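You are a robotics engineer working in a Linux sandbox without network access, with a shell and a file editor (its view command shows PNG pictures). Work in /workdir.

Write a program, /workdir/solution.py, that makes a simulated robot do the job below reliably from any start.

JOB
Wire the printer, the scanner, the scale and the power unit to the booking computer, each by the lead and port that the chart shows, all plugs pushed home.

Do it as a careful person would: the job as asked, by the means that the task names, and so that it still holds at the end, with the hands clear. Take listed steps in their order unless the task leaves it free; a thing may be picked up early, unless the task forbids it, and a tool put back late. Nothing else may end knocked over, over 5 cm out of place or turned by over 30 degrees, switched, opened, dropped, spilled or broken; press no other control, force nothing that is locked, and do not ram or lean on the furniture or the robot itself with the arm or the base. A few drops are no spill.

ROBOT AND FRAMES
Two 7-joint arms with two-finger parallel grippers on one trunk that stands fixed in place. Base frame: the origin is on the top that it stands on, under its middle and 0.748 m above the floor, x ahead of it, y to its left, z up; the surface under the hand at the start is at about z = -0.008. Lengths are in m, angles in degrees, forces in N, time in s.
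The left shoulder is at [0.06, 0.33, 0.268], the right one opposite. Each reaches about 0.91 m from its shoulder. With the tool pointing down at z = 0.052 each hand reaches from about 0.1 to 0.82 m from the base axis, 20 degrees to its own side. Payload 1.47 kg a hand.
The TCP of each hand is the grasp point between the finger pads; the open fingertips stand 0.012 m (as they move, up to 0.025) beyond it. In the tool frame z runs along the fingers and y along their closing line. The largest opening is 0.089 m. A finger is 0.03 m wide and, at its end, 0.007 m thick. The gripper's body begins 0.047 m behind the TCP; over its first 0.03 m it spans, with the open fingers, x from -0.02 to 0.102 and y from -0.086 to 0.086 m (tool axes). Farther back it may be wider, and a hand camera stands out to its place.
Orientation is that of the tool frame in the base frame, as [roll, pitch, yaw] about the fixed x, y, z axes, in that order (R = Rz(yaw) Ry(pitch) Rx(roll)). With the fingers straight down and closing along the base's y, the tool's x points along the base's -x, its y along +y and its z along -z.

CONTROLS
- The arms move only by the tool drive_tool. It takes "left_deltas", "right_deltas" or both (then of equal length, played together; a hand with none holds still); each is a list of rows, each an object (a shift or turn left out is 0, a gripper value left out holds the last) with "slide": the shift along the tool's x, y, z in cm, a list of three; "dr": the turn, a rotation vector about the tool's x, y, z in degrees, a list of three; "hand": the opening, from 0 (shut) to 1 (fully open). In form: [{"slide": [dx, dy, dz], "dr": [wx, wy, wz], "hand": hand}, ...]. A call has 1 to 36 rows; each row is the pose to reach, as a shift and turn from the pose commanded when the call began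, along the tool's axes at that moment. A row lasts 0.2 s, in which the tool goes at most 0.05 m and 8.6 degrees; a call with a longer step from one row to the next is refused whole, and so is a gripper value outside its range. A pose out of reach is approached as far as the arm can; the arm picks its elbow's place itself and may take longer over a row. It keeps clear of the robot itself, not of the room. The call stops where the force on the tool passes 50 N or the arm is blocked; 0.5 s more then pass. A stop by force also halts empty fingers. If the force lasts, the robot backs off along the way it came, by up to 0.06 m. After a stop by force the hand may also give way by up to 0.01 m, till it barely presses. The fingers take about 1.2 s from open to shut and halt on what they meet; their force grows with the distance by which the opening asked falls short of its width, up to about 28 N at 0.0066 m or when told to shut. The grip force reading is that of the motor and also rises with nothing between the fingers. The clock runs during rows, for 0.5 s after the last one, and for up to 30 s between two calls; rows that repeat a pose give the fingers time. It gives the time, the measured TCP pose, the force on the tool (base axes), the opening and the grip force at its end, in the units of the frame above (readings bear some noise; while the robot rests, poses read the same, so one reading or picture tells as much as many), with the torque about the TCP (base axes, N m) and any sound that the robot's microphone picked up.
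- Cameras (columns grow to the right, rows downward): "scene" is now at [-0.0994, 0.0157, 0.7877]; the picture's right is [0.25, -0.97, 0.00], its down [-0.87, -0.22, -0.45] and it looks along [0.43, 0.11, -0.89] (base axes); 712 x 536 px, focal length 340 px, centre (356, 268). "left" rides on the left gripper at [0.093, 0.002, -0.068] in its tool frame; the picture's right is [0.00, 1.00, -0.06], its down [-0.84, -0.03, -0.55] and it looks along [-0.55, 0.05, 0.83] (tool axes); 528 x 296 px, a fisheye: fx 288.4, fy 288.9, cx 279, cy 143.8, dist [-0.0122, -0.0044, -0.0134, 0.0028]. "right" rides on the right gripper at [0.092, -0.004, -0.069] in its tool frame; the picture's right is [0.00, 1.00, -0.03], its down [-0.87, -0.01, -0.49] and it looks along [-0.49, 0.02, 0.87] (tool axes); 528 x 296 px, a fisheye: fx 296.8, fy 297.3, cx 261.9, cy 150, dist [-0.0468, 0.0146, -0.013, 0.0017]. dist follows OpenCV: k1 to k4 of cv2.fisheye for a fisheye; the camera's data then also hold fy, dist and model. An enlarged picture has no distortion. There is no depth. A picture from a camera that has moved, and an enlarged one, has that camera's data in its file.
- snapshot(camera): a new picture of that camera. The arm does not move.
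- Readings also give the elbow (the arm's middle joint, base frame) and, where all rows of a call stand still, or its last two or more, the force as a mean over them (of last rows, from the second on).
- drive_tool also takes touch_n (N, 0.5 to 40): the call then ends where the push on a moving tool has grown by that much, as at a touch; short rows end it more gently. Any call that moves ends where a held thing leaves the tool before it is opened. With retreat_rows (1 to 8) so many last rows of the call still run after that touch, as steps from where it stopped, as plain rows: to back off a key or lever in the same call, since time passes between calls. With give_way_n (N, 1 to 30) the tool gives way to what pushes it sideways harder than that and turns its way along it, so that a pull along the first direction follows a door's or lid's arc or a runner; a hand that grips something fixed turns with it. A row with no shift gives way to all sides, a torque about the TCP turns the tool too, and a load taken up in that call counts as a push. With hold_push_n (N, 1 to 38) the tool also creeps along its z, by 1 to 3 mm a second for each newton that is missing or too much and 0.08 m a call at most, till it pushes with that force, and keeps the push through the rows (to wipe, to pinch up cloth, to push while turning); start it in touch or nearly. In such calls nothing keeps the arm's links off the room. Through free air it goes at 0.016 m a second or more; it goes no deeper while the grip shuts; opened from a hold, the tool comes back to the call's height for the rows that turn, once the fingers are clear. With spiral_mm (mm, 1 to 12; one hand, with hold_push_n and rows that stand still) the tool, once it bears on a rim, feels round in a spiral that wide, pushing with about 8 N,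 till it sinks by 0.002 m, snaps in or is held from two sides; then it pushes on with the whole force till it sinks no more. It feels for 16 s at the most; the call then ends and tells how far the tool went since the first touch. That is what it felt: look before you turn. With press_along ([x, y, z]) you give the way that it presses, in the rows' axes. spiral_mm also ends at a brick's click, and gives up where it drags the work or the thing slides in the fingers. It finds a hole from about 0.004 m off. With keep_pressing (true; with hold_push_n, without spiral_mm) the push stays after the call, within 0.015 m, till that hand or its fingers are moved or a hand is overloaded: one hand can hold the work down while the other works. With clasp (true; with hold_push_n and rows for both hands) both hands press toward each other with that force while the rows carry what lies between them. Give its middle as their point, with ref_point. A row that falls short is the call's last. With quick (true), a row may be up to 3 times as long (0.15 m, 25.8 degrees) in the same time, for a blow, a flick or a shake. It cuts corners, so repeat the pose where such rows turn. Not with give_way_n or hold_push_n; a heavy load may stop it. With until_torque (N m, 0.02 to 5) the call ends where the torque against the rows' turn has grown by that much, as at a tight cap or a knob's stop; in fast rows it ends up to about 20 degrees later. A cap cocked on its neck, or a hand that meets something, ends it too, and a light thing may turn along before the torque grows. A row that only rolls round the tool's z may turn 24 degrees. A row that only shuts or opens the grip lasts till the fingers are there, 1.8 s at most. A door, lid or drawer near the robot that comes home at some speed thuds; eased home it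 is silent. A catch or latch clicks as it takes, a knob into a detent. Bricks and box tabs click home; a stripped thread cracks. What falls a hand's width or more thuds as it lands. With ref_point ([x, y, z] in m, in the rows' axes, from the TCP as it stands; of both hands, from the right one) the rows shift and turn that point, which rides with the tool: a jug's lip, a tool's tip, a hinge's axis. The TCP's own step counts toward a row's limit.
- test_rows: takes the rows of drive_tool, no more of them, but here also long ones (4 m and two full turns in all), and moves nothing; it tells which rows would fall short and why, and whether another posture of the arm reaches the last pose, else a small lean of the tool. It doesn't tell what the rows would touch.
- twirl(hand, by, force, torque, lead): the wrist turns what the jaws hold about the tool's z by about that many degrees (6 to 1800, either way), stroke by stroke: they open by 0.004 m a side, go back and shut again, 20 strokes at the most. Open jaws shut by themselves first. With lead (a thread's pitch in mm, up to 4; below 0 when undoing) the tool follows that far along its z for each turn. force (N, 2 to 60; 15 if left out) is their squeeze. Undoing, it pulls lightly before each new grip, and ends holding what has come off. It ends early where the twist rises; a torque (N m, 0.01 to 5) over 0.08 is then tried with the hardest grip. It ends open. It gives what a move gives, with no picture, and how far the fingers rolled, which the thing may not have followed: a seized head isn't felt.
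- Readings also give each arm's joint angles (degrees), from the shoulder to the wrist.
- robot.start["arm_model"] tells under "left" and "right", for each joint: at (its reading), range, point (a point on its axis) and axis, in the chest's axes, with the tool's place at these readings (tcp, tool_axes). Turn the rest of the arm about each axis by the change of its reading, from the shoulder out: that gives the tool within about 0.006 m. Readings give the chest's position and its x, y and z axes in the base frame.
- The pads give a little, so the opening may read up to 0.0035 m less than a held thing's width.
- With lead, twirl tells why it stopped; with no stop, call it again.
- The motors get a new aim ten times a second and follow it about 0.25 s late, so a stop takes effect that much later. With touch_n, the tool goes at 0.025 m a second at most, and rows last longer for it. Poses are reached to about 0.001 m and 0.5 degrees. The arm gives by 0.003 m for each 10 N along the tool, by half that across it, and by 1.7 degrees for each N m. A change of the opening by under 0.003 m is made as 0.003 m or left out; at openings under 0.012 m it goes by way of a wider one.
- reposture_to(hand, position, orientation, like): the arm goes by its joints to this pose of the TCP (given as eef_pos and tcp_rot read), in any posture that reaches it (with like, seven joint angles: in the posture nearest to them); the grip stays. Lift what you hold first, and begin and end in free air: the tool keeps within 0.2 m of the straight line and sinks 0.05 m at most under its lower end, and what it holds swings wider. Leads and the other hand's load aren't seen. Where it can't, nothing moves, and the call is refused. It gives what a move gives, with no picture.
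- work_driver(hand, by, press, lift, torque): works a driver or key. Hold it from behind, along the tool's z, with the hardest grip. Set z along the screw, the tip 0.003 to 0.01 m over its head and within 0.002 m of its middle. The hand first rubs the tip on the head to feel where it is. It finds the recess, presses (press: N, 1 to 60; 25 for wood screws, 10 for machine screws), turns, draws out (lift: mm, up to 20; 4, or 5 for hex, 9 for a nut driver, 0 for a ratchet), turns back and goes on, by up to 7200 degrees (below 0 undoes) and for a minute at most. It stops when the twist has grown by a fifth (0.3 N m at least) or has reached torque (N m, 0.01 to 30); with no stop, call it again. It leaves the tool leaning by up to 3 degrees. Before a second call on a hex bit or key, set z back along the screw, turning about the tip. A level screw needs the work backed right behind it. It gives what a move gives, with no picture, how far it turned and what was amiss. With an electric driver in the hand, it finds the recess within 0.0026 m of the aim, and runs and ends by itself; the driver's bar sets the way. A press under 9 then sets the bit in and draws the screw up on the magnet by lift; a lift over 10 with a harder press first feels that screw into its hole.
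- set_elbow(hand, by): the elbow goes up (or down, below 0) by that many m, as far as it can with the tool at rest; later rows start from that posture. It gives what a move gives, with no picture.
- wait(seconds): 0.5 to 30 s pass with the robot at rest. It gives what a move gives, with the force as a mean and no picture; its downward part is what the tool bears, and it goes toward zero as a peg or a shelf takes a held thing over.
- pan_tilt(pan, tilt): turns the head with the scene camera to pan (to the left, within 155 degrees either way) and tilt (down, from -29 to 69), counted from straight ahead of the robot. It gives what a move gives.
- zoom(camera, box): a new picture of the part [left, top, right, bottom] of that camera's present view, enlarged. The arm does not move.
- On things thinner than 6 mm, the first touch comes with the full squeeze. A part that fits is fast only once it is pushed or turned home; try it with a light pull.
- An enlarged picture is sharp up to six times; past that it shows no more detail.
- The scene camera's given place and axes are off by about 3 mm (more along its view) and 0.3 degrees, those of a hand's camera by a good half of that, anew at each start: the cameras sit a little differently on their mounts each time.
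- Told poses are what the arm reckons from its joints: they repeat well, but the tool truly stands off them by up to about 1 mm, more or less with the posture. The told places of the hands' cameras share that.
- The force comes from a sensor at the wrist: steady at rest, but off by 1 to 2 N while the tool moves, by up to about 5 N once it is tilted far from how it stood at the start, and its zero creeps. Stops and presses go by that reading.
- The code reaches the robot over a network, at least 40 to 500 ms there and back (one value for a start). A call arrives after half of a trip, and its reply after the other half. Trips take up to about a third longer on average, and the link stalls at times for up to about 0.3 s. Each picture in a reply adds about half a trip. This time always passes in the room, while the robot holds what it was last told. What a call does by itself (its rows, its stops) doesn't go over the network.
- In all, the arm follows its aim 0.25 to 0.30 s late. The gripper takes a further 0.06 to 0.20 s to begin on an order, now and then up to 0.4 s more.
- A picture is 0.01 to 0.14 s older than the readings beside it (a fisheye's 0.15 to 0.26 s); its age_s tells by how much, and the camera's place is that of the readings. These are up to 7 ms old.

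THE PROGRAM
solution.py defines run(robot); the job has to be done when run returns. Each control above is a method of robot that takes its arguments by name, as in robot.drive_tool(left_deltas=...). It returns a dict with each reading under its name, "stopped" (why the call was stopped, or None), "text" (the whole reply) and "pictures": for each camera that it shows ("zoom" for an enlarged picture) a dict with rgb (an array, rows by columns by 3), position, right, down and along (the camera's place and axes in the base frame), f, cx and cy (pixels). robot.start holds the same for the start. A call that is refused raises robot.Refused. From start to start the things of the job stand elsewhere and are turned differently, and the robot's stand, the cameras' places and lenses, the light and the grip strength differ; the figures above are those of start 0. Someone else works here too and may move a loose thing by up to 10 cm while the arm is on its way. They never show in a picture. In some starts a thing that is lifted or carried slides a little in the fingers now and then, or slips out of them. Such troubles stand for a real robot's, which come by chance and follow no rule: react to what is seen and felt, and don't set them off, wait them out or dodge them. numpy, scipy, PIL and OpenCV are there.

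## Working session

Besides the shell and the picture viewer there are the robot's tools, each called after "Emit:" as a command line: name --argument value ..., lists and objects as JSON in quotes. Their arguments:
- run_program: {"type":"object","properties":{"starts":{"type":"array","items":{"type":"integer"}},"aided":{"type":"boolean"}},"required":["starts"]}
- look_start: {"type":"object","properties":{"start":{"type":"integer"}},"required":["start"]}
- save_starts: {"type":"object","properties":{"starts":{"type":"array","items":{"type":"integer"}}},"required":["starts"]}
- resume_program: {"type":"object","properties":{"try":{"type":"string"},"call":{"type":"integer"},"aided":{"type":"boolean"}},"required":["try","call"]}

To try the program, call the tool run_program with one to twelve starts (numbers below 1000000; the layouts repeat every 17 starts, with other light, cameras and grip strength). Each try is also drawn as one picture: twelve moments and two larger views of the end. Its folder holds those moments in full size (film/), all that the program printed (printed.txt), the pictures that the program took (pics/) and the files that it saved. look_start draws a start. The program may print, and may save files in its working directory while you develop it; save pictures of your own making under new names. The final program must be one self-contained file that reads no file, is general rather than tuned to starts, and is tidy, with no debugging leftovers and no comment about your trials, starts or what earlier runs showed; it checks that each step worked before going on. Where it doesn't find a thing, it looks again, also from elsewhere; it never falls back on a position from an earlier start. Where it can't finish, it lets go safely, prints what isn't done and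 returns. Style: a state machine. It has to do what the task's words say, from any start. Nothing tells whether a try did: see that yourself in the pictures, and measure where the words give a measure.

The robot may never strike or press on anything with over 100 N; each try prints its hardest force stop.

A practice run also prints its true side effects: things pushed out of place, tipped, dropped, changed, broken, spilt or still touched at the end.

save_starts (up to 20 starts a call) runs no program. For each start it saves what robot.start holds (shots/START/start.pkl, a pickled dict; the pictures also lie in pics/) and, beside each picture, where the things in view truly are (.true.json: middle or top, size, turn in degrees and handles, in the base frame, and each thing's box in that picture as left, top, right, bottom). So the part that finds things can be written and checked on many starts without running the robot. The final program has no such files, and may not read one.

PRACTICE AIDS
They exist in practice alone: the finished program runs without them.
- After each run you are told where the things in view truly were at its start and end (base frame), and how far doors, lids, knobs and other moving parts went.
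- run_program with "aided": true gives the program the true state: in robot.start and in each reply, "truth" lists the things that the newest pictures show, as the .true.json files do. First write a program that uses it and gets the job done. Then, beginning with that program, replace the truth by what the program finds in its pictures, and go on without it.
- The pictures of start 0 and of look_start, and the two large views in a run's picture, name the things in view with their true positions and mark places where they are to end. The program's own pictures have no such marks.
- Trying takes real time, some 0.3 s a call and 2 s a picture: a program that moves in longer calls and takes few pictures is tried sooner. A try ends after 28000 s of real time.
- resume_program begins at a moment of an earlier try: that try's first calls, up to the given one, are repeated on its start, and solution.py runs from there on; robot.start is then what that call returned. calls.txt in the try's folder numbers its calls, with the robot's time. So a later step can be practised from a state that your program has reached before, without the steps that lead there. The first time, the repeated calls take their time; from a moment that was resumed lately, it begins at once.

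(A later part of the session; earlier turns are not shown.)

```bash
cd /workdir && sed -n 521,1000p solution.py
```

```text
def read_words(patches, words, heights):
    """Which of the words stands in each patch, if each is used once at most."""
    fits = np.array([[word_fit(patch, word, heights) for word in words] for patch in patches])
    rows, columns = linear_sum_assignment(fits, maximize=True)
    if np.sum(fits[rows, columns] >= np.maximum(fits.max(axis=1), 0.62)) < min(len(patches), len(words) - 1):
        raise StepFailed("the writing could not be read")
    return [words[column] for column in columns]


def read_chart(view, place):
    """(device, colour of the lead, port of the computer) for each row of the chart."""
    right, up = -place.axes[:, 1], (place.axes @ turn("y", CHART_LEAN))[:, 2]

    def column(words, middle, rise, heights):
        patches = [view.flatten(place.origin + middle * right + (row + rise) * up, right, up, 0.15, 0.055, 0.001)
                   for row in CHART_ROWS]
        return read_words(patches, words, heights)

    return list(zip(column(list(DEVICES)[1:], -0.133, 0.002, range(11, 20)),
                    column(list(LEADS), 0.0, 0.012, range(12, 17)),
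                    column(PORT_NAMES, 0.137, -0.002, range(16, 22))))


def port_fit(view, port, lead, reach):
    """How strongly the rim of the lead's port shows, for shifts of its place along the front. Gives both."""
    half = np.array(lead.port) / 2 - 0.0006
    if lead.round_port:
        across = np.array([(np.cos(angle), np.sin(angle)) for angle in np.radians(np.arange(-41, 319, 360 / 40))])
        rim = across * half
    else:
        across = np.repeat([(1, 0), (0, 1), (-1, 0), (0, -1)], 10, axis=0)
        rim = (across + across[:, ::-1] * np.tile(np.linspace(-0.85, 0.85, 10), 4)[:, None]) * half
    shifts = level_grid(*(np.arange(-limit, limit + 1e-6, 0.0002) for limit in reach))[:, [2, 0, 1]]
    light = view.blurred(np.log(view.rgb.mean(axis=2) + 6), port.origin, 0.0002)
    on_rim, in_hole = (view.sample(light, port.world(np.insert(rim + offset * across, 0, 0, axis=1) + shifts[:, None]))
                       for offset in (0.0003, -0.0006))
    sides = np.tanh((on_rim - in_hole) / 0.3).reshape(len(shifts), 4, -1).mean(axis=2)
    return (sides.mean(axis=1) + sides.min(axis=1)) / 2, shifts


def find_port(view, port, lead, reach):
    """The shift from the supposed place of a port to the real one, in its own axes."""
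    fits, shifts = port_fit(view, port, lead, reach)
    if fits.max() < 0.3:
        raise StepFailed("a port is not where it should be")
    return shifts[fits > 0.95 * fits.max()].mean(axis=0)


# ---------------------------------------------------------------- arms

class Linkage:
    """Kinematics of one arm: a shoulder of three joints, an elbow and an offset wrist."""

    def __init__(self, model, chest):
        self.limits = np.array(model["range"], float)
        points, axes = np.array(model["point"] + [model["tcp"]]) + chest, np.array(model["axis"], float)
        tool_axes = np.array(model["tool_axes"]).T
        for i, angle in enumerate(model["at"]):
            back = rotation_matrix(-angle * axes[i] / np.linalg.norm(axes[i]))
            points[i:] = points[i] + (points[i:] - points[i]) @ back.T
            axes[i:] = axes[i:] @ back.T
            tool_axes = back @ tool_axes
        self.signs = np.sign(axes.sum(axis=1))
        self.shoulder, self.flange = points[1], np.round(tool_axes)
        self.upper, self.fore, self.hand = np.diff(points[[1, 3, 5, 7]], axis=0) * (1, 0, 1)

    def forward(self, angles):
        """The tool's position and axes, a point on each joint's axis, and those axes."""
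        frame, point, points, axes = np.eye(3), self.shoulder, [], []
        links = {3: self.upper, 4: self.fore, 6: self.hand}
        for i, angle in enumerate(angles * self.signs):
            if i in links:
                point = point + frame @ links[i]
            points.append(point)
            axes.append(frame[:, 2 - i % 2] * self.signs[i])
            frame = frame @ turn("zy"[i % 2], angle)
        return point, frame @ self.flange, np.array(points), np.array(axes)

    def postures(self, position, axes):
        """Joint angles that give the pose, for a range of angles of the last joint."""
        upper, fore = np.linalg.norm(self.upper), np.linalg.norm(self.fore)
        straight = bearing(self.upper[::-2]) - bearing(self.fore[::-2])
        for last in np.arange(-168.0, 169.0, 6.0):
            wrist_axes = axes @ self.flange.T @ turn("z", -last)
            reach = position - wrist_axes @ self.hand - self.shoulder
            cosine = (reach @ reach - upper ** 2 - fore ** 2) / (2 * upper * fore)
            if abs(cosine) >= 1:
                continue
            elbow = straight + np.degrees(np.arccos(cosine))
            own_reach = self.upper + turn("y", elbow) @ self.fore
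            aim = turn("z", bearing(reach)) @ turn("y", bearing((reach[2], np.hypot(*reach[:2]))))
            untilt = turn("y", -bearing(own_reach[::-2]))
            forearm, hinge = (untilt @ turn("y", elbow))[:, 2], aim.T @ wrist_axes[:, 1]
            cosine = -forearm[2] * hinge[2] / (forearm[0] * np.hypot(*hinge[:2]) + 1e-12)
            if abs(cosine) >= 1:
                continue
            for side in (1, -1):
                frame = aim @ turn("z", bearing(hinge) + side * np.degrees(np.arccos(cosine))) @ untilt
                first, second = bearing(frame[:, 2]), np.degrees(np.arccos(frame[2, 2]))
                third = bearing(frame[2] * (-1, 1, 1))
                if abs(third) > 90:
                    first, second, third = wrap(first + 180), -second, wrap(third + 180)
                rest = (frame @ turn("y", elbow)).T @ wrist_axes
                fifth, sixth = bearing((rest[1, 1], -rest[0, 1])), bearing((rest[2, 2], -rest[2, 0]))
                yield np.array([first, second, third, elbow, fifth, sixth, last]) * self.signs

    def strain(self, angles, points):
        """How awkward a posture is: joints near their stops, the elbow low or far to one side."""
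        room = np.minimum(angles - self.limits[:, 0], self.limits[:, 1] - angles)
        reach, elbow = points[5] - self.shoulder, points[3] - self.shoulder
        elbow = elbow - reach * (elbow @ reach) / (reach @ reach)
        sideways = elbow @ np.cross(UP, reach) / np.hypot(*reach[:2])
        swivel = np.degrees(np.arcsin(min(abs(sideways) / np.linalg.norm(elbow), 1.0)))
        if room.min() < 3 or swivel > 60 or elbow[2] < 0:
            return np.inf
        return (swivel / 30) ** 2 + np.sum(np.maximum(1 - room / 20, 0) ** 2) * 4 + (angles[5] < 0)

    def route_strain(self, angles, route):
        """The worst strain when the route is followed from a posture with the least joint motion."""
        position, axes, points, hinges = self.forward(angles)
        worst = self.strain(angles, points)
        for start, goal in zip(route, route[1:]):
            for target, target_axes in poses_between(start, goal, 0.02, 5.0):
                if worst == np.inf:
                    return worst
                error = np.r_[target - position, np.radians(rotation_vector(target_axes @ axes.T))]
                jacobian = np.vstack([np.cross(hinges, position - points).T, hinges.T])
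                step = jacobian.T @ np.linalg.solve(jacobian @ jacobian.T + 1e-5 * np.eye(6), error)
                angles = angles + np.degrees(step)
                position, axes, points, hinges = self.forward(angles)
                reached = np.linalg.norm(target - position) < 0.01
                worst = max(worst, self.strain(angles, points)) if reached else np.inf
        return worst

    def starts(self, route):
        """(strain, angles) of the easiest posture in which to start the route, for each way of holding the wrist."""
        easiest = {}
        for angles in self.postures(*route[0]):
            kind, strain = (angles[5] > 0, angles[6] > 0), self.route_strain(angles, route)
            if strain < easiest.get(kind, (np.inf,))[0]:
                easiest[kind] = (strain, angles)
        return easiest.values()


FULL_OPENING = 0.089
FINGERTIP = 0.025
FINGER_HALF_WIDTH = 0.015
FINGER_THICKNESS = 0.007
GRIP_POINT = -0.0055
TRAVEL_HEIGHT = 0.27
LOOKING_HEIGHT = 0.15
PARKED = np.array([0.0, -50.0, -25.0, 105.0, 0.0, 125.0, 0.0])
TURNING = np.array([10.0, -50.0, 0.0, 110.0])


@lru_cache
def hand_outline(gap):
    """Points on the outside of the fingers, the gripper's body and the camera, in the tool's frame."""
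    points = []
    for above_tips in np.arange(0.0, 0.18, 0.006):
        side = gap / 2 + np.interp(above_tips, (0.0, 0.044, 0.058, 0.072, 0.1),
                                   (FINGER_THICKNESS, 0.018, 0.032, 0.038, 0.044))
        front = np.interp(above_tips, (0.05, 0.072, 0.1, 0.12), (FINGER_HALF_WIDTH, 0.02, 0.02, 0.04))
        points.append(level_grid((-front, 0.0, front), np.linspace(-side, side, 7), FINGERTIP - above_tips))
        if above_tips > 0.07:
            points.append(level_grid(np.linspace(0.03, 0.115, 6), (-0.025, 0.025), FINGERTIP - above_tips))
    return np.vstack(points)


def finger_corners(gap, side):
    """The corners of a solid round one finger, in the tool's frame."""
    return np.vstack([level_grid((-0.018, 0.018), side * (gap / 2 + np.array([-0.002, thickness])), z)
                      for thickness, z in ((0.009, FINGERTIP + 0.002), (0.028, -0.035))])


@dataclass(frozen=True)
class Hold:
    """How a hand stands to a plug: turned, tilted to one side, and with the fingertips so high over its underside."""
    degrees: float = 0.0
    tilt: float = 0.0
    tips: float = 0.0013

    def at(self, place):
        """The hand's pose, with the front of the plug's body clear of the fingers."""
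        axes = place.axes @ turn("x", self.tilt) @ tool(self.degrees)
        return place.at(GRIP_POINT, 0.0, self.tips) - FINGERTIP * axes[:, 2], axes


STRAIGHT = Hold()


class Arm:
    """One arm. It keeps track of the commanded pose, from which drive_tool counts its rows."""

    def __init__(self, robot, side):
        self.robot, self.side = robot, side
        self.linkage = Linkage(robot.start["arm_model"][side], np.array(robot.start["chest position"]))
        self.reply = robot.start
        self.aim = self.first_pose = self.pose

    def read(self, name):
        return np.array(self.reply[f"{self.side}_{name}"], float)

    @property
    def pose(self):
        return self.position, Rotation.from_euler("xyz", self.read("tcp_rot"), degrees=True).as_matrix()

    @property
    def position(self):
        return self.read("eef_pos")

    @property
    def force(self):
        return self.read("ft_force")

    @property
    def gap(self):
        return float(self.read("finger_gap"))

    def rows(self, poses):
        origin, axes = self.aim
        return [{"slide": (100 * axes.T @ (position - origin)).tolist(),
                 "dr": rotation_vector(axes.T @ goal).tolist()} for position, goal in poses]

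    def drive(self, position=None, axes=None, gap=None, step=0.03, turn_step=7.5, rest=1, **options):
        """Goes in a straight line. Tells whether nothing stopped it."""
        goal = (self.aim[0] if position is None else np.array(position, float), self.aim[1] if axes is None else axes)
        poses = poses_between(self.aim, goal, step, turn_step) + [goal] * rest
        while poses:
            batch, poses = poses[:22], poses[22:]
            rows = self.rows(batch)
            if gap is not None:
                rows[0]["hand"] = min(gap / FULL_OPENING, 1.0)
            self.reply = self.robot.drive_tool(**{f"{self.side}_deltas": rows}, **options)
            if "out of reach" in self.reply["text"]:
                self.aim = self.pose
                raise StepFailed(f"a pose is out of the {self.side} arm's reach")
            if self.reply["stopped"]:
                self.aim = self.pose
                return False
            self.aim = batch[-1]
        return True

    def move(self, *pose, **options):
        if not self.drive(*pose, **options):
            raise StepFailed(f"the {self.side} arm was stopped: {self.reply['stopped']}")

    def settle(self, position, axes, **options):
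        """Goes to a pose in free air and takes out the error that is left."""
        self.move(position, axes, rest=2, **options)
        for _ in range(2):
            shift, twist = position - self.position, axes @ self.pose[1].T
            if np.linalg.norm(shift) > 0.006:
                raise StepFailed(f"something is in the way of the {self.side} hand")
            if np.linalg.norm(shift) > 0.0003 or np.linalg.norm(rotation_vector(twist)) > 0.3:
                self.move(self.aim[0] + shift, twist @ self.aim[1], rest=2)

    def touch(self, shift):
        """Feels along the shift. Gives the position where the hand met something."""
        if self.drive(self.aim[0] + shift, step=0.0018, touch_n=4):
            raise StepFailed("the hand felt nothing where something should be")
        return self.position

    def grip(self, gap):
        self.drive(gap=gap, rest=3)

    def can_follow(self, route):
        poses = [pose for leg in zip([self.aim] + route, route) for pose in poses_between(*leg, 1.0, 45.0)]
        text = self.robot.test_rows(**{f"{self.side}_deltas": self.rows(poses)})["text"]
        return "fall short" not in text

    def over(self, position, axes):
        """A pose high over the desk and well within reach, near the one given."""
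        outward = (position - self.linkage.shoulder)[:2]
        outward *= np.clip(np.linalg.norm(outward), 0.24, 0.52) / np.linalg.norm(outward)
        return np.array([*(self.linkage.shoulder[:2] + outward), TRAVEL_HEIGHT]), axes

    def rise(self):
        if self.position[2] < TRAVEL_HEIGHT - 0.01:
            for position in (self.aim[0] + 0.04 * UP, self.over(*self.aim)[0]):
                with suppress(StepFailed):
                    self.drive(position, rest=0)

    def swing_to(self, angles, splits=2):
        """Goes by the joints, in halves if the way is too wide for one go. Tells whether it got there."""
        present = self.read("joint angles")
        if np.abs(present - angles).max() < 2:
            return True
        position, axes, _, _ = self.linkage.forward(angles)
        try:
            self.reply = self.robot.reposture_to(
                hand=self.side, position=position.tolist(), like=angles.tolist(),
                orientation=Rotation.from_matrix(axes).as_euler("xyz", degrees=True).tolist())
        except self.robot.Refused:
            return splits > 0 and all(self.swing_to(stop, splits - 1) for stop in ((present + angles) / 2, angles))
        self.aim = self.pose
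        return not self.reply["stopped"]

    def take_posture(self, angles):
        """Rises and goes to a posture. A wrist that has to turn over does so high up, where there is room."""
        self.rise()
        ends = (self.read("joint angles"), angles)
        stops = [np.r_[TURNING, (end[4], -85, 0) if end[5] < 0 else PARKED[4:]] for end in ends]
        return all(self.swing_to(stop) for stop in stops * int(abs(stops[0][4] - stops[1][4]) > 90) + [angles])

    def park(self, swing=0.0):
        """Folds the arm up out of the head's view, swung inward about its base by so many degrees."""
        if not self.take_posture(PARKED + swing * np.eye(7)[0]):
            raise StepFailed(f"the {self.side} arm does not get out of the way")


# ---------------------------------------------------------------- cameras

class Cameras:
    """Takes the pictures and evens out the cameras' colours and mounting errors."""

    def __init__(self, robot):
        self.robot = robot
        self.first = {name: View(picture) for name, picture in robot.start["pictures"].items()}
        head = self.first["scene"]
        self.middle = (head.eye - head.axes[:, 2] * head.eye[2] / head.axes[2, 2])[1]
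        self.errors = {"left": np.zeros(3), "right": np.zeros(3)}
        self.desk_colour = None

    def enlarge(self, name, point, size):
        half, whole = np.array(size) / 2, self.first[name]
        middle = np.clip(point, half, whole.rgb.shape[1::-1] - half)
        box = [int(edge) for edge in np.r_[middle - half, middle + half]]
        return self.robot.zoom(camera=name, box=box)["pictures"]["zoom"]

    def overview(self, with_chart=False):
        """The head's view of the desk, sharpened by enlarged parts and with its whites set right."""
        whole = View(self.robot.snapshot(camera="scene")["pictures"]["scene"])
        points = [(0.62, self.middle - 0.08, 0.13)] if with_chart else []
        points += [(0.36, self.middle + y, 0.0) for y in (0.32, -0.44, -0.04)]
        size = np.array(whole.rgb.shape[1::-1]) / 2.8
        parts = [self.enlarge("scene", whole.project(np.array(point)), size) for point in points]
        view = View(mosaic(whole.picture, parts, 3))
        view.desk_colour = usual_colour(view.flatten((0.32, self.middle, 0.0), *np.eye(3)[:2], 0.14, 0.8, 0.005))
        pixels = view.rgb[::4, ::4].reshape(-1, 3)
        white = pixels[(pixels.mean(axis=1) > 1.15 * view.desk_colour.mean()) & (pixels.max(axis=1) < 250)
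                       & (pixels.min(axis=1) > 0.7 * pixels.max(axis=1))]
        if len(white):
            view.balance = OFF_WHITE / np.median(white / white[:, 1:2], axis=0)
        self.desk_colour = view.desk_colour * view.balance
        return view

    def close_up(self, arm, point=None, size=280):
        """What the hand's camera sees: all of it, or a square of that many pixels round a point."""
        position, axes = arm.pose
        if point is None:
            picture = self.robot.snapshot(camera=arm.side)["pictures"][arm.side]
        else:
            as_at_first = arm.first_pose[0] + arm.first_pose[1] @ axes.T @ (point - position)
            picture = self.enlarge(arm.side, self.first[arm.side].project(as_at_first), (size, size))
        view = View({**picture, "position": np.array(picture["position"]) + axes @ self.errors[arm.side]})
        view.fingers = [position + finger_corners(arm.gap, side) @ axes.T for side in (1, -1)]
        desk = level_grid(np.arange(0.1, 0.39, 0.01), self.middle + np.arange(-0.6, 0.45, 0.01))
        desk = desk[view.shows(desk)]
        view.desk_colour = usual_colour(view.sample(view.rgb, desk[None]) if len(desk) > 100 else view.rgb)
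        view.balance = self.desk_colour / view.desk_colour * view.desk_colour[1] / self.desk_colour[1]
        return view

    def calibrate(self, arm):
        """Corrects the place of the hand's camera by where it sees the shut fingers against the bare desk."""
        position, axes = arm.pose
        corner = position + axes @ (FINGER_HALF_WIDTH, 0.0, FINGERTIP)
        view, pitch = self.close_up(arm, corner, 120), 0.0001
        light = np.log(view.flatten(corner, axes[:, 1], -axes[:, 2], 0.04, 0.04, pitch).mean(axis=2) + 6)
        model = np.pad(np.zeros((50, 140), np.float32), ((0, 20), (20, 20)), constant_values=1)
        _, fit, _, (column, row) = cv2.minMaxLoc(cv2.matchTemplate(light, model, cv2.TM_CCOEFF_NORMED))
        error = -pitch * np.array([0, column + 90 - 200, row + 50 - 200])
        sight = axes.T @ (corner - view.eye)
        if fit > 0.5 and np.linalg.norm(error) < 0.008:
            self.errors[arm.side] += error - sight * (error @ sight) / (sight @ sight)


# ---------------------------------------------------------------- what is known about the desk

RAIL_HEIGHT = 0.05
BASE_RADIUS = 0.066
CARRYING_HEIGHT = 0.04
LOOP_DEPTH = 0.175
SLOTS = {"COMPUTER": 0.0, "SCALE": -0.22, "SCANNER": 0.1925, "PRINTER": 0.33, "POWER UNIT": -0.36}
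# A plug's score in a picture: from FAINT on it may be there, from LIKELY on it is worth a close look.
FAINT, LIKELY, SURE = 0.15, 0.22, 0.3


@dataclass(eq=False)
class Device:
    """It is done when it stands against the rail, which takes the push of the plugs."""
    name: str
    place: Place = None
    seen: Place = None       # where the head saw it once it was done
    done: bool = False
    failures: float = 0

    @property
    def shape(self):
        return DEVICES[self.name]

    def has_moved(self, place):
        before, slack = (self.seen, 0.003) if self.seen else (self.place, 0.03)
        x, y, _ = np.abs(before.local(place.origin))
        swing = np.radians(abs(place.heading - before.heading)) * self.shape.blocks[0].half[1]
        return max(x + swing, y / 2) > slack


@dataclass(eq=False)
class Port:
    """It is done when its plug is home."""
    device: Device
    lead: Lead
    side: int                # 1 for the left one of a lead's two ports, -1 for the right one
    label: str = None        # only the computer's ports have one
    offset: float = 0.0      # from the device's middle to the left
    partner: "Port" = None   # the port at the lead's other end
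    pushed: bool = False     # its plug was heard or felt to go home
    filled: bool = False     # the head sees its plug in it
    awkward: bool = False    # the last try at taking its plug failed
    shifted: bool = False    # its plug has been laid aside before
    kinked: bool = False     # the cord has rolled its plug over
    failures: float = 0

    @property
    def done(self):
        return self.pushed and self.filled

    @property
    def place(self):
        return self.device.place.moved(FRONT, self.offset, PORT_HEIGHT)

    def looks_filled(self, view, device_place):
        neck = level_grid(FRONT - np.arange(0.02, 0.045, 0.002), [self.offset], PORT_HEIGHT + 0.003)
        steps = np.arange(-4, 5) * 0.001
        necks = device_place.world(neck) + level_grid(steps, steps)[:, None]
        return view.sample(view.likeness(self.lead.colour), necks).mean(axis=1).max() > 0.58

    def loop(self):
        """Points along the loop in which the lead lies when both of its ends are in, from this end on."""
        here, there, angles = self.place.origin, self.partner.place.origin, np.linspace(0, np.pi, 41)[:, None]
        chord = (here + there + np.cos(angles) * (here - there)) / 2
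        return chord - np.sin(angles) * LOOP_DEPTH * self.place.axes[:, 0]

    def cuts_off(self, other, plug):
        """Whether this end of the loop runs between another port and its plug."""
        (xs, ys, _), (x, y, _) = other.place.local(self.loop()[20::-1]).T, other.place.local(plug.origin)
        return other.side * ys[-1] > 0 and x > xs[0] and other.side * (y - np.interp(x, xs, ys)) > 0

    def harm(self, other, plug):
        """From 0 to 3, how much this lead, once in, is in the way of a plug that goes to another port of its kind."""
        if not plug or other is self or bool(other.label) != bool(self.label):
            return 0.0
        covers = np.interp(min(map(plug.distance, self.loop())), (0.02, 0.045), (3, 0))
        return max(covers, self.cuts_off(other, plug) * (1.5 if other.side == self.side else 3))

    def in_a_jam(self, plugs):
        """Whether this lead, once in, would be in another plug's way, and other leads in its own plug's way."""
        return (not self.shifted and sum(self.harm(*item) for item in plugs.items()) > 2.5
                and sum(other.harm(self, plugs[self]) for other in plugs) > 2)

    def turn_from(self, plug):
        """The plug's heading against the port's, counted the way round that puts no loop into the lead."""
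        return 90 * self.side + wrap(plug.heading - self.place.heading - 90 * self.side)

    def way(self, plug, goal=None):
        """Places that take a plug over the leads and clear of the devices to a goal, or else to just below the port.

        A plug that is to be laid down stays low, as a cord that gets a kink in the air rolls its plug over.
        """
        port, lead, height = self.place, self.lead, CARRYING_HEIGHT / (2 if goal else 1)
        goal = goal or port.moved(-BODY / 2 - lead.tip - 0.014, 0, -0.010 - lead.height / 2)
        start = (*port.local(plug.origin), self.turn_from(plug))
        end = (*port.local(goal.origin), goal.heading - port.heading)
        raised = np.array([start, end])
        raised[:, 2] = height - PORT_HEIGHT
        across = np.linspace(*np.minimum(raised, (-0.1, np.inf, np.inf, np.inf)), 2 + int(abs(start[3] - end[3]) / 90))
        return [port.moved(*step) for step in (start, raised[0], *across, raised[1], end)]
```

```bash
cd /workdir && sed -n 1001,1430p solution.py
```

```text
class Desk:
    """Where the things are, and where there is room for a hand."""

    def __init__(self, middle, bases):
        self.middle, self.bases = middle, np.array(bases)[:, :2]
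        self.devices = {name: Device(name) for name in SLOTS}
        self.computer = self.devices["COMPUTER"]
        self.ports = []
        self.height = 0.0
        self.row = None                  # the computer's place, along whose y the devices stand
        self.view = None                 # the head's last overview
        self.cords = {}                  # the pieces of each lead's cord that show in it
        self.sight_error = np.zeros(3)   # from where the head sees a thing to where the hands find it

    def ports_of(self, device):
        return [port for port in self.ports if port.device is device]

    def spots(self, near, far, pitch):
        return level_grid(np.arange(near, far, pitch), self.middle + np.arange(-0.75, 0.7, pitch), self.height)

    def depth(self, points):
        """How far points lie in front of the row of devices."""
        return FRONT - self.row.local(points)[..., 0]

    # ------------------------------------------------------------ devices

    def update(self, view):
        """Finds the devices and their plugs in a new overview. One that moved and lacks a plug is seated anew."""
        self.view, self.cords = view, {}
        for device in self.devices.values():
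            guess, ports = device.seen or device.place, self.ports_of(device)
            score, place = 0.0, None
            if guess:
                score, place = view.refine(device.shape, guess.moved(z=self.height - guess.origin[2]))
            if score < 0.22 or not device.seen:
                place = view.best(device.shape, self.spots(0.24, 0.7, 0.01), np.arange(-84, 85, 12), 0.15, place)
            if not place:
                raise StepFailed(f"the {device.name} is not in sight")
            for port in ports:
                port.filled = port.looks_filled(view, place)
            if not device.done or device.has_moved(place):
                device.done = device.done and all(port.done for port in ports)
                device.place, device.seen = Place(place.origin + self.sight_error, place.heading), None
            if device.done:
                device.seen = device.seen or place
            if device is self.computer and device.seen:
                self.sight_error = device.place.origin - device.seen.origin
        view.eye += self.sight_error

    def slot(self, device):
        if device.name == "POWER UNIT":
            return min(SLOTS[device.name], self.row.local(self.devices["SCALE"].place.origin)[1] - 0.135)
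        return SLOTS[device.name]

    def far_from_slot(self, device):
        if device is self.computer:
            return False
        (x, y, _), turned = self.row.local(device.place.origin), device.place.heading - self.row.heading
        slide, aside, askew = (0.1, 0.025, 20) if device.name == "SCALE" else (0.03, 0.015, 9)
        return not -slide < x < 0.03 or abs(y - self.slot(device)) > aside or abs(turned) > askew

    def way_to_slot(self, device):
        """Places for a device: up, clear of the rail for turning, square, along the rail, up to it and down."""
        (x, y, _), turned = self.row.local(device.place.origin), device.place.heading - self.row.heading
        behind = x > DEPTH / 2
        lift = 0.018 + RAIL_HEIGHT * behind
        swing = np.hypot(*device.shape.blocks[0].half[:2]) - DEPTH / 2 + 0.005
        free = x if behind else min(x, -swing * min(abs(turned) / 25, 1), -0.005)
        slot = self.slot(device)
        steps = [(x, y, 0, turned), (x, y, lift, turned), (free, y, lift, turned), (free, y, lift, 0),
                 (free, slot, lift, 0), (-0.005 - 0.005 * behind, slot, lift, 0), (-0.005, slot, 0, 0)]
        return [self.row.moved(*step) for step in steps]

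    # ------------------------------------------------------------ leads

    def spots_for(self, view, shape, depth):
        """Spots so far or more in front of the devices where the tone of the shape's top shows, and not as a line."""
        body = shape.blocks[0]
        tops = self.spots(0.06, 0.55, 0.003) + body.z[1] * UP
        tops = tops[view.shows(tops) & (self.from_the_bases(tops) > 0.02) & (self.depth(tops) > depth)]
        column, row = view.project(tops)
        wide = cv2.erode(view.likeness(body.top), view.square(body.half[1] / 2))
        tops = tops[wide[row.astype(int), column.astype(int)] > 0.3]
        for device in self.devices.values():
            for block in self.solids(device):
                tops = tops[~block.hides(device.place.local(tops), device.place.local(view.eye))]
        return tops - body.z[1] * UP

    def loose_plugs(self, view, lead):
        """(score, place) for the lead's plugs that lie on the desk, the likeliest first."""
        spots = self.spots_for(view, lead.plug, -0.04)
        for port in self.ports:
            if port.filled and port.lead is lead:
                sight = port.place.at(-BODY / 2) - view.eye
                seeming = view.eye + sight * (self.height + lead.height / 2 - view.eye[2]) / sight[2]
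                spots = spots[np.linalg.norm(spots - seeming, axis=1) > 0.035]
        return [item for item in view.find(lead.plug, spots, np.arange(-180, 180, 15), 10) if item[0] > FAINT]

    def plug_for(self, port, found):
        """(score, place) of the plug for this port, among those found: a lead's left end goes to its left port."""
        def outward(place):
            return port.side * self.row.local(place.origin)[1]

        def is_this_end(plug):
            far_end = [plug, *self.cord_from(plug.at(-0.04), port.lead)][-1]
            return outward(plug.moved(0.1)) > outward(far_end)

        if not port.partner.filled:
            if len(found) > 1 and found[1][0] > SURE:
                return max(found[:2], key=lambda item: outward(item[1].moved(0.1)))
            found = [item for item in found if is_this_end(item[1])]
        return found[0] if found else (0.0, None)

    def cord_from(self, start, lead):
        """Places along the lead's cord, in order from a point near one end, as far as the head can follow it."""
        if lead.colour not in self.cords:
            spots = self.spots_for(self.view, lead.cord, 0.025)
            self.cords[lead.colour] = list(self.view.candidates(lead.cord, spots, np.arange(-90, 90, 10), 40, 0.5))
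        pieces = sorted(self.cords[lead.colour], key=lambda piece: piece.distance(start))
        if not pieces or pieces[0].distance(start) > 0.12:
            return []
        gaps = np.array([[piece.distance(other.origin) for other in pieces] for piece in pieces])
        lengths, before = dijkstra(minimum_spanning_tree(gaps * (gaps < 0.14)), False, 0, True)
        chain = [np.nan_to_num(lengths, posinf=0.0).argmax()]
        while chain[0]:
            chain.insert(0, before[chain[0]])
        return [pieces[index] for index in chain]

    def free_length(self, plug, lead):
        """How much of a lead shows from its plug on, before it passes under something.

        A black one has to be darker than the shadows.
        """
        xs, ys = np.arange(-0.35, FRONT - 0.01, 0.001), np.arange(-0.7, 0.7, 0.001)
        grid = self.row.world(level_grid(xs, ys, CORD)).reshape(len(xs), -1, 3)
        mask = self.view.sample(self.view.likeness(lead.colour), grid) > 0.62
        if lead.colour == "BLACK":
            light = self.view.sample(self.view.features["light"], grid)
            near = np.linalg.norm(grid - plug.origin, axis=2) < 0.04
            mask = mask & near | (light < 0.65 * np.percentile(light[near], 3))
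        x, y, _ = (self.row.local(plug.origin) - (xs[0], ys[0], 0)) / 0.001
        outlines, _ = cv2.findContours(np.uint8(mask), cv2.RETR_EXTERNAL, cv2.CHAIN_APPROX_NONE)
        return max((0.0005 * cv2.arcLength(outline, True) for outline in outlines
                    if cv2.pointPolygonTest(outline, (y, x), True) > -1), default=0.0)

    def crosses_a_lead(self, plug, goal, lead):
        """Whether the straight way from a plug to a point goes over another lead."""
        way = np.linspace(plug.origin, (*goal[:2], plug.origin[2]), 200) + CORD * UP
        others = self.view.sample(self.view.strands(LEADS.keys() - {lead.colour}), way[None])[0]
        return np.any(others[np.linalg.norm(way - way[0], axis=1) > 0.03] > 0.6)

    def lies_alone(self, place, lead, gap):
        """Whether fingers that are so far open can take the lead at a place without another one."""
        across = np.linspace(-1, 1, 25) * (gap / 2 + 0.004)
        fingers = place.world(level_grid(np.arange(-0.02, 0.019, 0.002), across, CORD / 2))[None]
        return all(self.view.sample(self.view.likeness(colour), fingers).mean() < (0.12 if colour == "BLACK" else 0.03)
                   for colour in LEADS if colour != lead.colour)

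    def trapped(self, port, place):
        """Whether a plug brought back from this place would hook a lead from the other side that is already in."""
        return any(other.filled and other.partner.filled and other.side != port.side and other.cuts_off(port, place)
                   for other in self.ports_of(port.device))

    def difficulty(self, port, plugs):
        """The outer ends go in before those at the computer, which draws the leads apart.

        Of each kind, a plug comes the sooner the more freely it lies and the less its lead will be in the others' way.
        """
        plug, lead = plugs[port], port.lead
        cost = 0.4 * port.failures ** 2 + 10.0 * (port.device is self.computer)
        harm = sum(port.harm(*item) for item in plugs.items())
        if not plug:
            return cost + harm + 3.0
        pinned = np.interp(self.free_length(plug, lead), (0.05, 0.1, 0.27, 0.32), (3, 1.2, 0.6, 0))
        pinned *= 3 if self.crosses_a_lead(plug, port.place.at(-0.12), lead) else 1
        crowded = 0.0 if self.lies_alone(plug, lead, lead.opening) else 1.5
        if self.depth(plug.origin) < 0.1 and not self.has_room(plug, lead):
            harm = 0.0
        elif port.in_a_jam(plugs):
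            harm = min(harm, 2.5)
        return cost + 4.0 * self.depth(plug.origin) + pinned + crowded + harm

    # ------------------------------------------------------------ room for the hand

    def solids(self, device):
        """The device's blocks and those of the plugs in it."""
        plugs = [Block((FRONT - 0.045, FRONT), span(port.lead.width, port.offset), span(0.012, PORT_HEIGHT), 0.0, None)
                 for port in self.ports_of(device) if port.filled]
        return device.shape.blocks + plugs

    def clearance(self, pose, gap, but=None):
        """The least distance from the hand to the devices, the plugs in them and the arms' bases."""
        points = pose[0] + hand_outline(gap) @ pose[1].T
        near = [device for device in self.devices.values() if device.place.distance(pose[0]) < 0.3]
        distances = [block.distance(device.place.local(points)).min()
                     for device in near if device is not but for block in self.solids(device)]
        return min(distances + [self.from_the_bases(points).min()])

    def from_the_bases(self, points):
        return np.linalg.norm(points[..., None, :2] - self.bases, axis=-1).min(axis=-1) - BASE_RADIUS

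    def has_room(self, plug, lead, hold=STRAIGHT):
        return self.clearance(hold.at(plug), lead.opening) > (0.002 if hold.tilt else 0.006)

    def holds_for(self, plug, lead):
        """The holds on a plug for which there is room. Near a device the hand tilts away, as the plug allows."""
        spread = lead.opening / 2 + FINGER_THICKNESS
        most = (lead.height - 0.0025) / (spread + lead.width / 2)
        for degrees in (0, 180):
            tilted = (Hold(degrees, np.degrees(np.arcsin(sine)), spread * abs(sine))
                      for sine in most * np.array([0.6, -0.6, 0.8, -0.8, 1, -1]))
            roomiest = max(tilted, key=lambda hold: min(self.clearance(hold.at(plug), lead.opening), 0.007))
            yield from [hold for hold in (Hold(degrees), roomiest) if self.has_room(plug, lead, hold)][:1]

    def near_a_base(self, place):
        return self.from_the_bases(place.origin) < 0.144

    def in_the_open(self, place):
        """Whether a place is well clear of the devices, the trunk and the arms' bases."""
        return self.depth(place.origin) > 0.085 and place.origin[0] > 0.12 and not self.near_a_base(place)

    def barest(self, places, own_colour=None):
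        """The place with the most bare desk round it and behind it."""
        bare = np.maximum(self.view.likeness("desk"), self.view.likeness(own_colour or "desk"))
        patch = level_grid(np.arange(-0.09, 0.04, 0.002), np.arange(-0.036, 0.037, 0.002))
        weights = 1 / (0.01 + np.hypot(patch[:, 0] / 2, patch[:, 1]))
        return max(places, key=lambda place: self.view.sample(bare, place.world(patch)[None])[0] @ weights)

    def resting_place(self, port):
        """A bare place for a plug before its port, out of the other leads' way and with its cord evenly bent."""
        def drawbacks(place):
            return 4 * (not self.in_the_open(place)) + round(sum(other.harm(port, place) for other in self.ports))

        places = [port.place.moved(-depth, port.side * aside, -PORT_HEIGHT, port.side * 400 * (depth - 0.04))
                  for depth in np.arange(0.1, 0.25 if port.label else 0.16, 0.015)
                  for aside in np.arange(-0.045, 0.1, 0.015)]
        ratings = [drawbacks(place) for place in places]
        places = [place for place, rating in zip(places, ratings) if rating == min(ratings)]
        return self.barest(places, port.lead.colour)

    def unbending_places(self, port, plug):
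        """Places for a plug at which its cord lies drawn out and is bent sharply away from the port."""
        anchor = port.partner.place.moved(-0.06, 0.0, -PORT_HEIGHT)
        bends = [anchor.moved(degrees=port.side * degrees).at(0.27) for degrees in (122, 110, 135)]
        bends = (bends if port.partner.filled else []) + [plug.at(-0.05)]
        places = [Place(bend, port.place.heading + port.side * 230).moved(0.05) for bend in bends]
        return [place for place in places if self.in_the_open(place)]

    def pulls(self, port, plug):
        """(piece of the cord, shift) for pulls that draw a plug to about that piece and leave the lead slack.

        At first they rather fall short than go over another lead.
        """
        lead, anchor = port.lead, port.partner.place.moved(-0.04)
        cord = plug and self.cord_from(plug.at(-0.04), lead) or self.cord_from(anchor.at(-0.04), lead)[::-1]
        for index, piece in enumerate(cord):
            end, rest = plug or cord[0], cord[index:] + [anchor]
            length = sum(one.distance(other.origin) for one, other in zip(rest, rest[1:]))
            length = length if port.partner.filled else np.inf
            if (plug and plug.distance(piece.origin) < 0.045 or length < 0.08 or self.trapped(port, piece)
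                    or self.near_a_base(piece) or not self.lies_alone(piece, lead, CORD_OPENING)):
                continue
            onward = bearing(rest[1].origin - ([end] + cord)[index].origin)
            pull = min(0.07 + end.distance(piece.origin), 0.2)
            goals = [Place(piece.origin, onward + degrees).moved(share * pull)
                     for share in (1.0, 0.7, 0.5) for degrees in sorted(range(-75, 76, 15), key=abs)]
            goals = [goal for goal in goals if self.in_the_open(goal) and goal.distance(anchor.origin) < length - 0.01]
            if port.failures < 2:
                goals.sort(key=lambda goal: self.crosses_a_lead(piece, goal.at(0.02), lead))
            yield from [(piece, goal.origin - piece.origin) for goal in goals[:1]]

    def landing(self, view, plug, lead, hold):
        """How far ahead of their hold, and how far open, the fingers can come down between the leads, if anywhere."""
        own = [block.corners(0.0015) for block in lead.plug.blocks]
        own.append(lead.plug.blocks[1].corners(0.003) - (0.012, 0, 0))
        strands = view.without(view.strands(LEADS), [plug.world(corners) for corners in own])
        beside = [(ahead, lead.opening) for ahead in sorted(np.arange(-7, 17) * 0.003, key=abs)]
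        for ahead, gap in beside + [(lead.tip + 0.039, 0.0), (-0.028, 0.012)]:
            along, across = np.arange(-0.022, 0.012, 0.002), np.linspace(-1, 1, 23) * (gap / 2 + 0.008)
            fingers = plug.moved(ahead).world(np.vstack([level_grid(along, across, z) for z in (0.003, 0.022)]))
            if view.sample(strands, fingers[None]).mean() < 0.005 and self.has_room(plug.moved(ahead), lead, hold):
                return ahead, gap
        return None


# ---------------------------------------------------------------- the job

TRIES = 10
# Where a device is gripped: the TCP's x and z in the device's frame, the hand's turns against it, and the width there.
HOLDS = {"PRINTER": (0.016, 0.118, (-90, 90), 0.063), "SCANNER": (0.031, 0.155, (180, 0), 0.072),
         "POWER UNIT": (0.0, 0.062, (180, 0), 0.080), "SCALE": (0.016, 0.085, (90, -90), 0.070)}
# For each new try at seeing the desk: the swing of the parked arms and the head's extra pan.
VIEWPOINTS = ((0, 0), (-15, -5), (20, 5), (-10, 10), (35, -10))
# Shifts to the side and upward with which a plug is offered to its port.
PROBES = 0.0014 * np.array([(0, 0), (0, 1), (0, -1), (1, 0), (-1, 0), (0, 2), (0, -2), (0, 3)])


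class Job:
    """A state machine: each state is a method that returns the next state, and a failed step leads to recover."""

    def __init__(self, robot):
        self.robot = robot
        self.arms = [Arm(robot, side) for side in ("left", "right")]
        self.cameras = Cameras(robot)
        self.desk = Desk(self.cameras.middle, [arm.linkage.shoulder for arm in self.arms])
        self.arm = self.arms[0]       # the one at work
        self.task = None              # the device or port in hand
        self.plug = None              # where that port's plug lies
        self.close_view = None        # the hand's last look at it
        self.jammed = False           # whether it has to make way for another
        self.misses = 0               # looks that did not find it where it was expected
        self.hold = STRAIGHT          # how the hand has the plug
        self.mouth = None             # the TCP's place with the plug's tip at the port
        self.way_back = []            # poses from a safe place for the held thing to where the hand is
        self.progress = 0             # the most plugs that have been home at once; each earns the others one more try
        self.viewpoint = 0
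        self.setbacks = 0

    def run(self):
        state = self.survey
        while state:
            try:
                state = state()
            except (StepFailed, self.robot.Refused) as failure:
                print(f"{state.__name__}: {failure}")
                self.setbacks += 1
                state = self.recover if self.setbacks < 7 * TRIES else self.finish

    # ------------------------------------------------------------ states: getting to know the desk

    def survey(self):
        """Finds the devices and reads the chart."""
        desk = self.desk
        self.look_from_above(with_chart=True)
        spots = level_grid(np.arange(0.4, 0.7, 0.01), desk.computer.place.origin[1] + np.arange(-0.4, 0.4, 0.01))
        chart = desk.view.best(CHART, spots, np.arange(-18, 19, 6), 0.0)
        if not chart:
            raise StepFailed("the chart is not in sight")
        for name, colour, label in read_chart(desk.view, chart):
            side = int(np.sign(SLOTS[name]))
            outer = Port(desk.devices[name], LEADS[colour], side)
            outer.partner = Port(desk.computer, LEADS[colour], -side, label, partner=outer)
            desk.ports += [outer, outer.partner]
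        return self.feel_desk

    def feel_desk(self):
        """Each hand touches a bare spot, which gives the desk's height, and checks its camera there."""
        spots = level_grid(np.arange(0.2, 0.33, 0.01), np.arange(-0.12, 0.13, 0.01))
        spot = self.desk.barest([Place(spot, 180.0) for spot in spots]).origin
        heights = []
        for arm in self.arms:
            self.begin([[(spot + 0.02 * UP, tool(0))]], arms=[arm])
            arm.move(spot + 0.055 * UP, gap=0.0, rest=2)
            self.cameras.calibrate(arm)
            heights.append(arm.touch(-0.06 * UP)[2] - FINGERTIP)
        if np.ptp(heights) > 0.0035:
            raise StepFailed("the hands disagree about the desk's height")
        self.desk.height, self.desk.row = np.mean(heights), self.desk.computer.place
        return self.choose

    def choose(self):
        """Looks at how things stand and takes up the next task."""
        desk = self.desk
        self.look_from_above()
        if state := self.next_device():
            return state
        self.progress = max(self.progress, sum(port.done for port in desk.ports))
        ports = [port for port in desk.ports
                 if port.device.done and not port.done and port.failures < TRIES + self.progress]
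        if not ports:
            return self.finish
        self.task = next((port for port in ports if port.filled and not port.awkward), None)
        if self.task:
            return self.press_home
        loose = {colour: desk.loose_plugs(desk.view, LEADS[colour]) for colour in {port.lead.colour for port in ports}}
        found = {port: desk.plug_for(port, loose[port.lead.colour]) for port in ports}
        plugs = {port: place for port, (_, place) in found.items()}
        self.task, self.misses = min(ports, key=lambda port: desk.difficulty(port, plugs)), 0
        score, self.plug = found[self.task]
        self.jammed = self.task.in_a_jam(plugs)
        return self.approach_plug if score > SURE else self.search_plug

    # ------------------------------------------------------------ states: standing the devices against the rail

    def lift_device(self):
        """Lifts a device just clear of the desk and sets it down square in front of the rail."""
        device, desk = self.task, self.desk
        x, z, turns, width = HOLDS[device.name]

        def route(degrees):
            return [(place.at(x, 0, z), tool(place.heading + degrees)) for place in desk.way_to_slot(device)]

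        roomy = [degrees for degrees in turns if desk.clearance(route(degrees)[-1], FULL_OPENING, device) > 0.0]
        turns = roomy or turns
        degrees = turns[self.begin([route(degrees) for degrees in turns], TRAVEL_HEIGHT)]
        arm = self.arm
        self.look_at_device()
        (grasp, axes), *carry, end = route(degrees)
        arm.move((*grasp[:2], TRAVEL_HEIGHT), axes)
        arm.settle(grasp + 0.04 * UP, axes)
        arm.move(grasp, touch_n=8)
        arm.grip(0.0)
        if abs(arm.gap - width + 0.001) > 0.005:
            raise StepFailed(f"the {device.name} is not in the fingers")
        self.carry([(grasp, axes)] + carry, step=0.01, turn_step=4.0)
        self.way_back = [end]
        self.put_down(FULL_OPENING)
        device.place = desk.way_to_slot(device)[-1]
        return self.seat_device

    def seat_device(self):
        """Pushes a device back till it bears on the rail. That also tells just where its front is."""
        device, desk, place = self.task, self.desk, self.task.place
        offsets = [0.0, -1.5 * PORT_PITCH, 1.5 * PORT_PITCH] if device is desk.computer else [0.0]
        if any(port.filled and not port.offset for port in desk.ports_of(device)):
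            offsets[0] = PORT_PITCH / 2 if device is desk.computer else 0.029
        self.begin([[(place.at(-0.04, 0, 0.25), tool(place.heading))]
                    + [(place.at(FRONT - 0.04, y, 0.05), tool(place.heading, 10)) for y in offsets]], TRAVEL_HEIGHT)
        self.look_at_device()
        if desk.far_from_slot(device):
            raise StepFailed(f"the {device.name} is not in front of its place")
        points = []
        for y in offsets:
            points.append(self.press_front(device.place.moved(FRONT, y, 0.027)))
            if device is desk.computer and device.place.local(points[0])[0] > FRONT + 0.025:
                device.failures += 1
                return self.choose
        heading = bearing(points[2] - points[1]) - 90 if device is desk.computer else desk.row.heading
        place = Place(device.place.origin, heading)
        device.place = place.moved(place.local(points[-1])[0] - FRONT)
```

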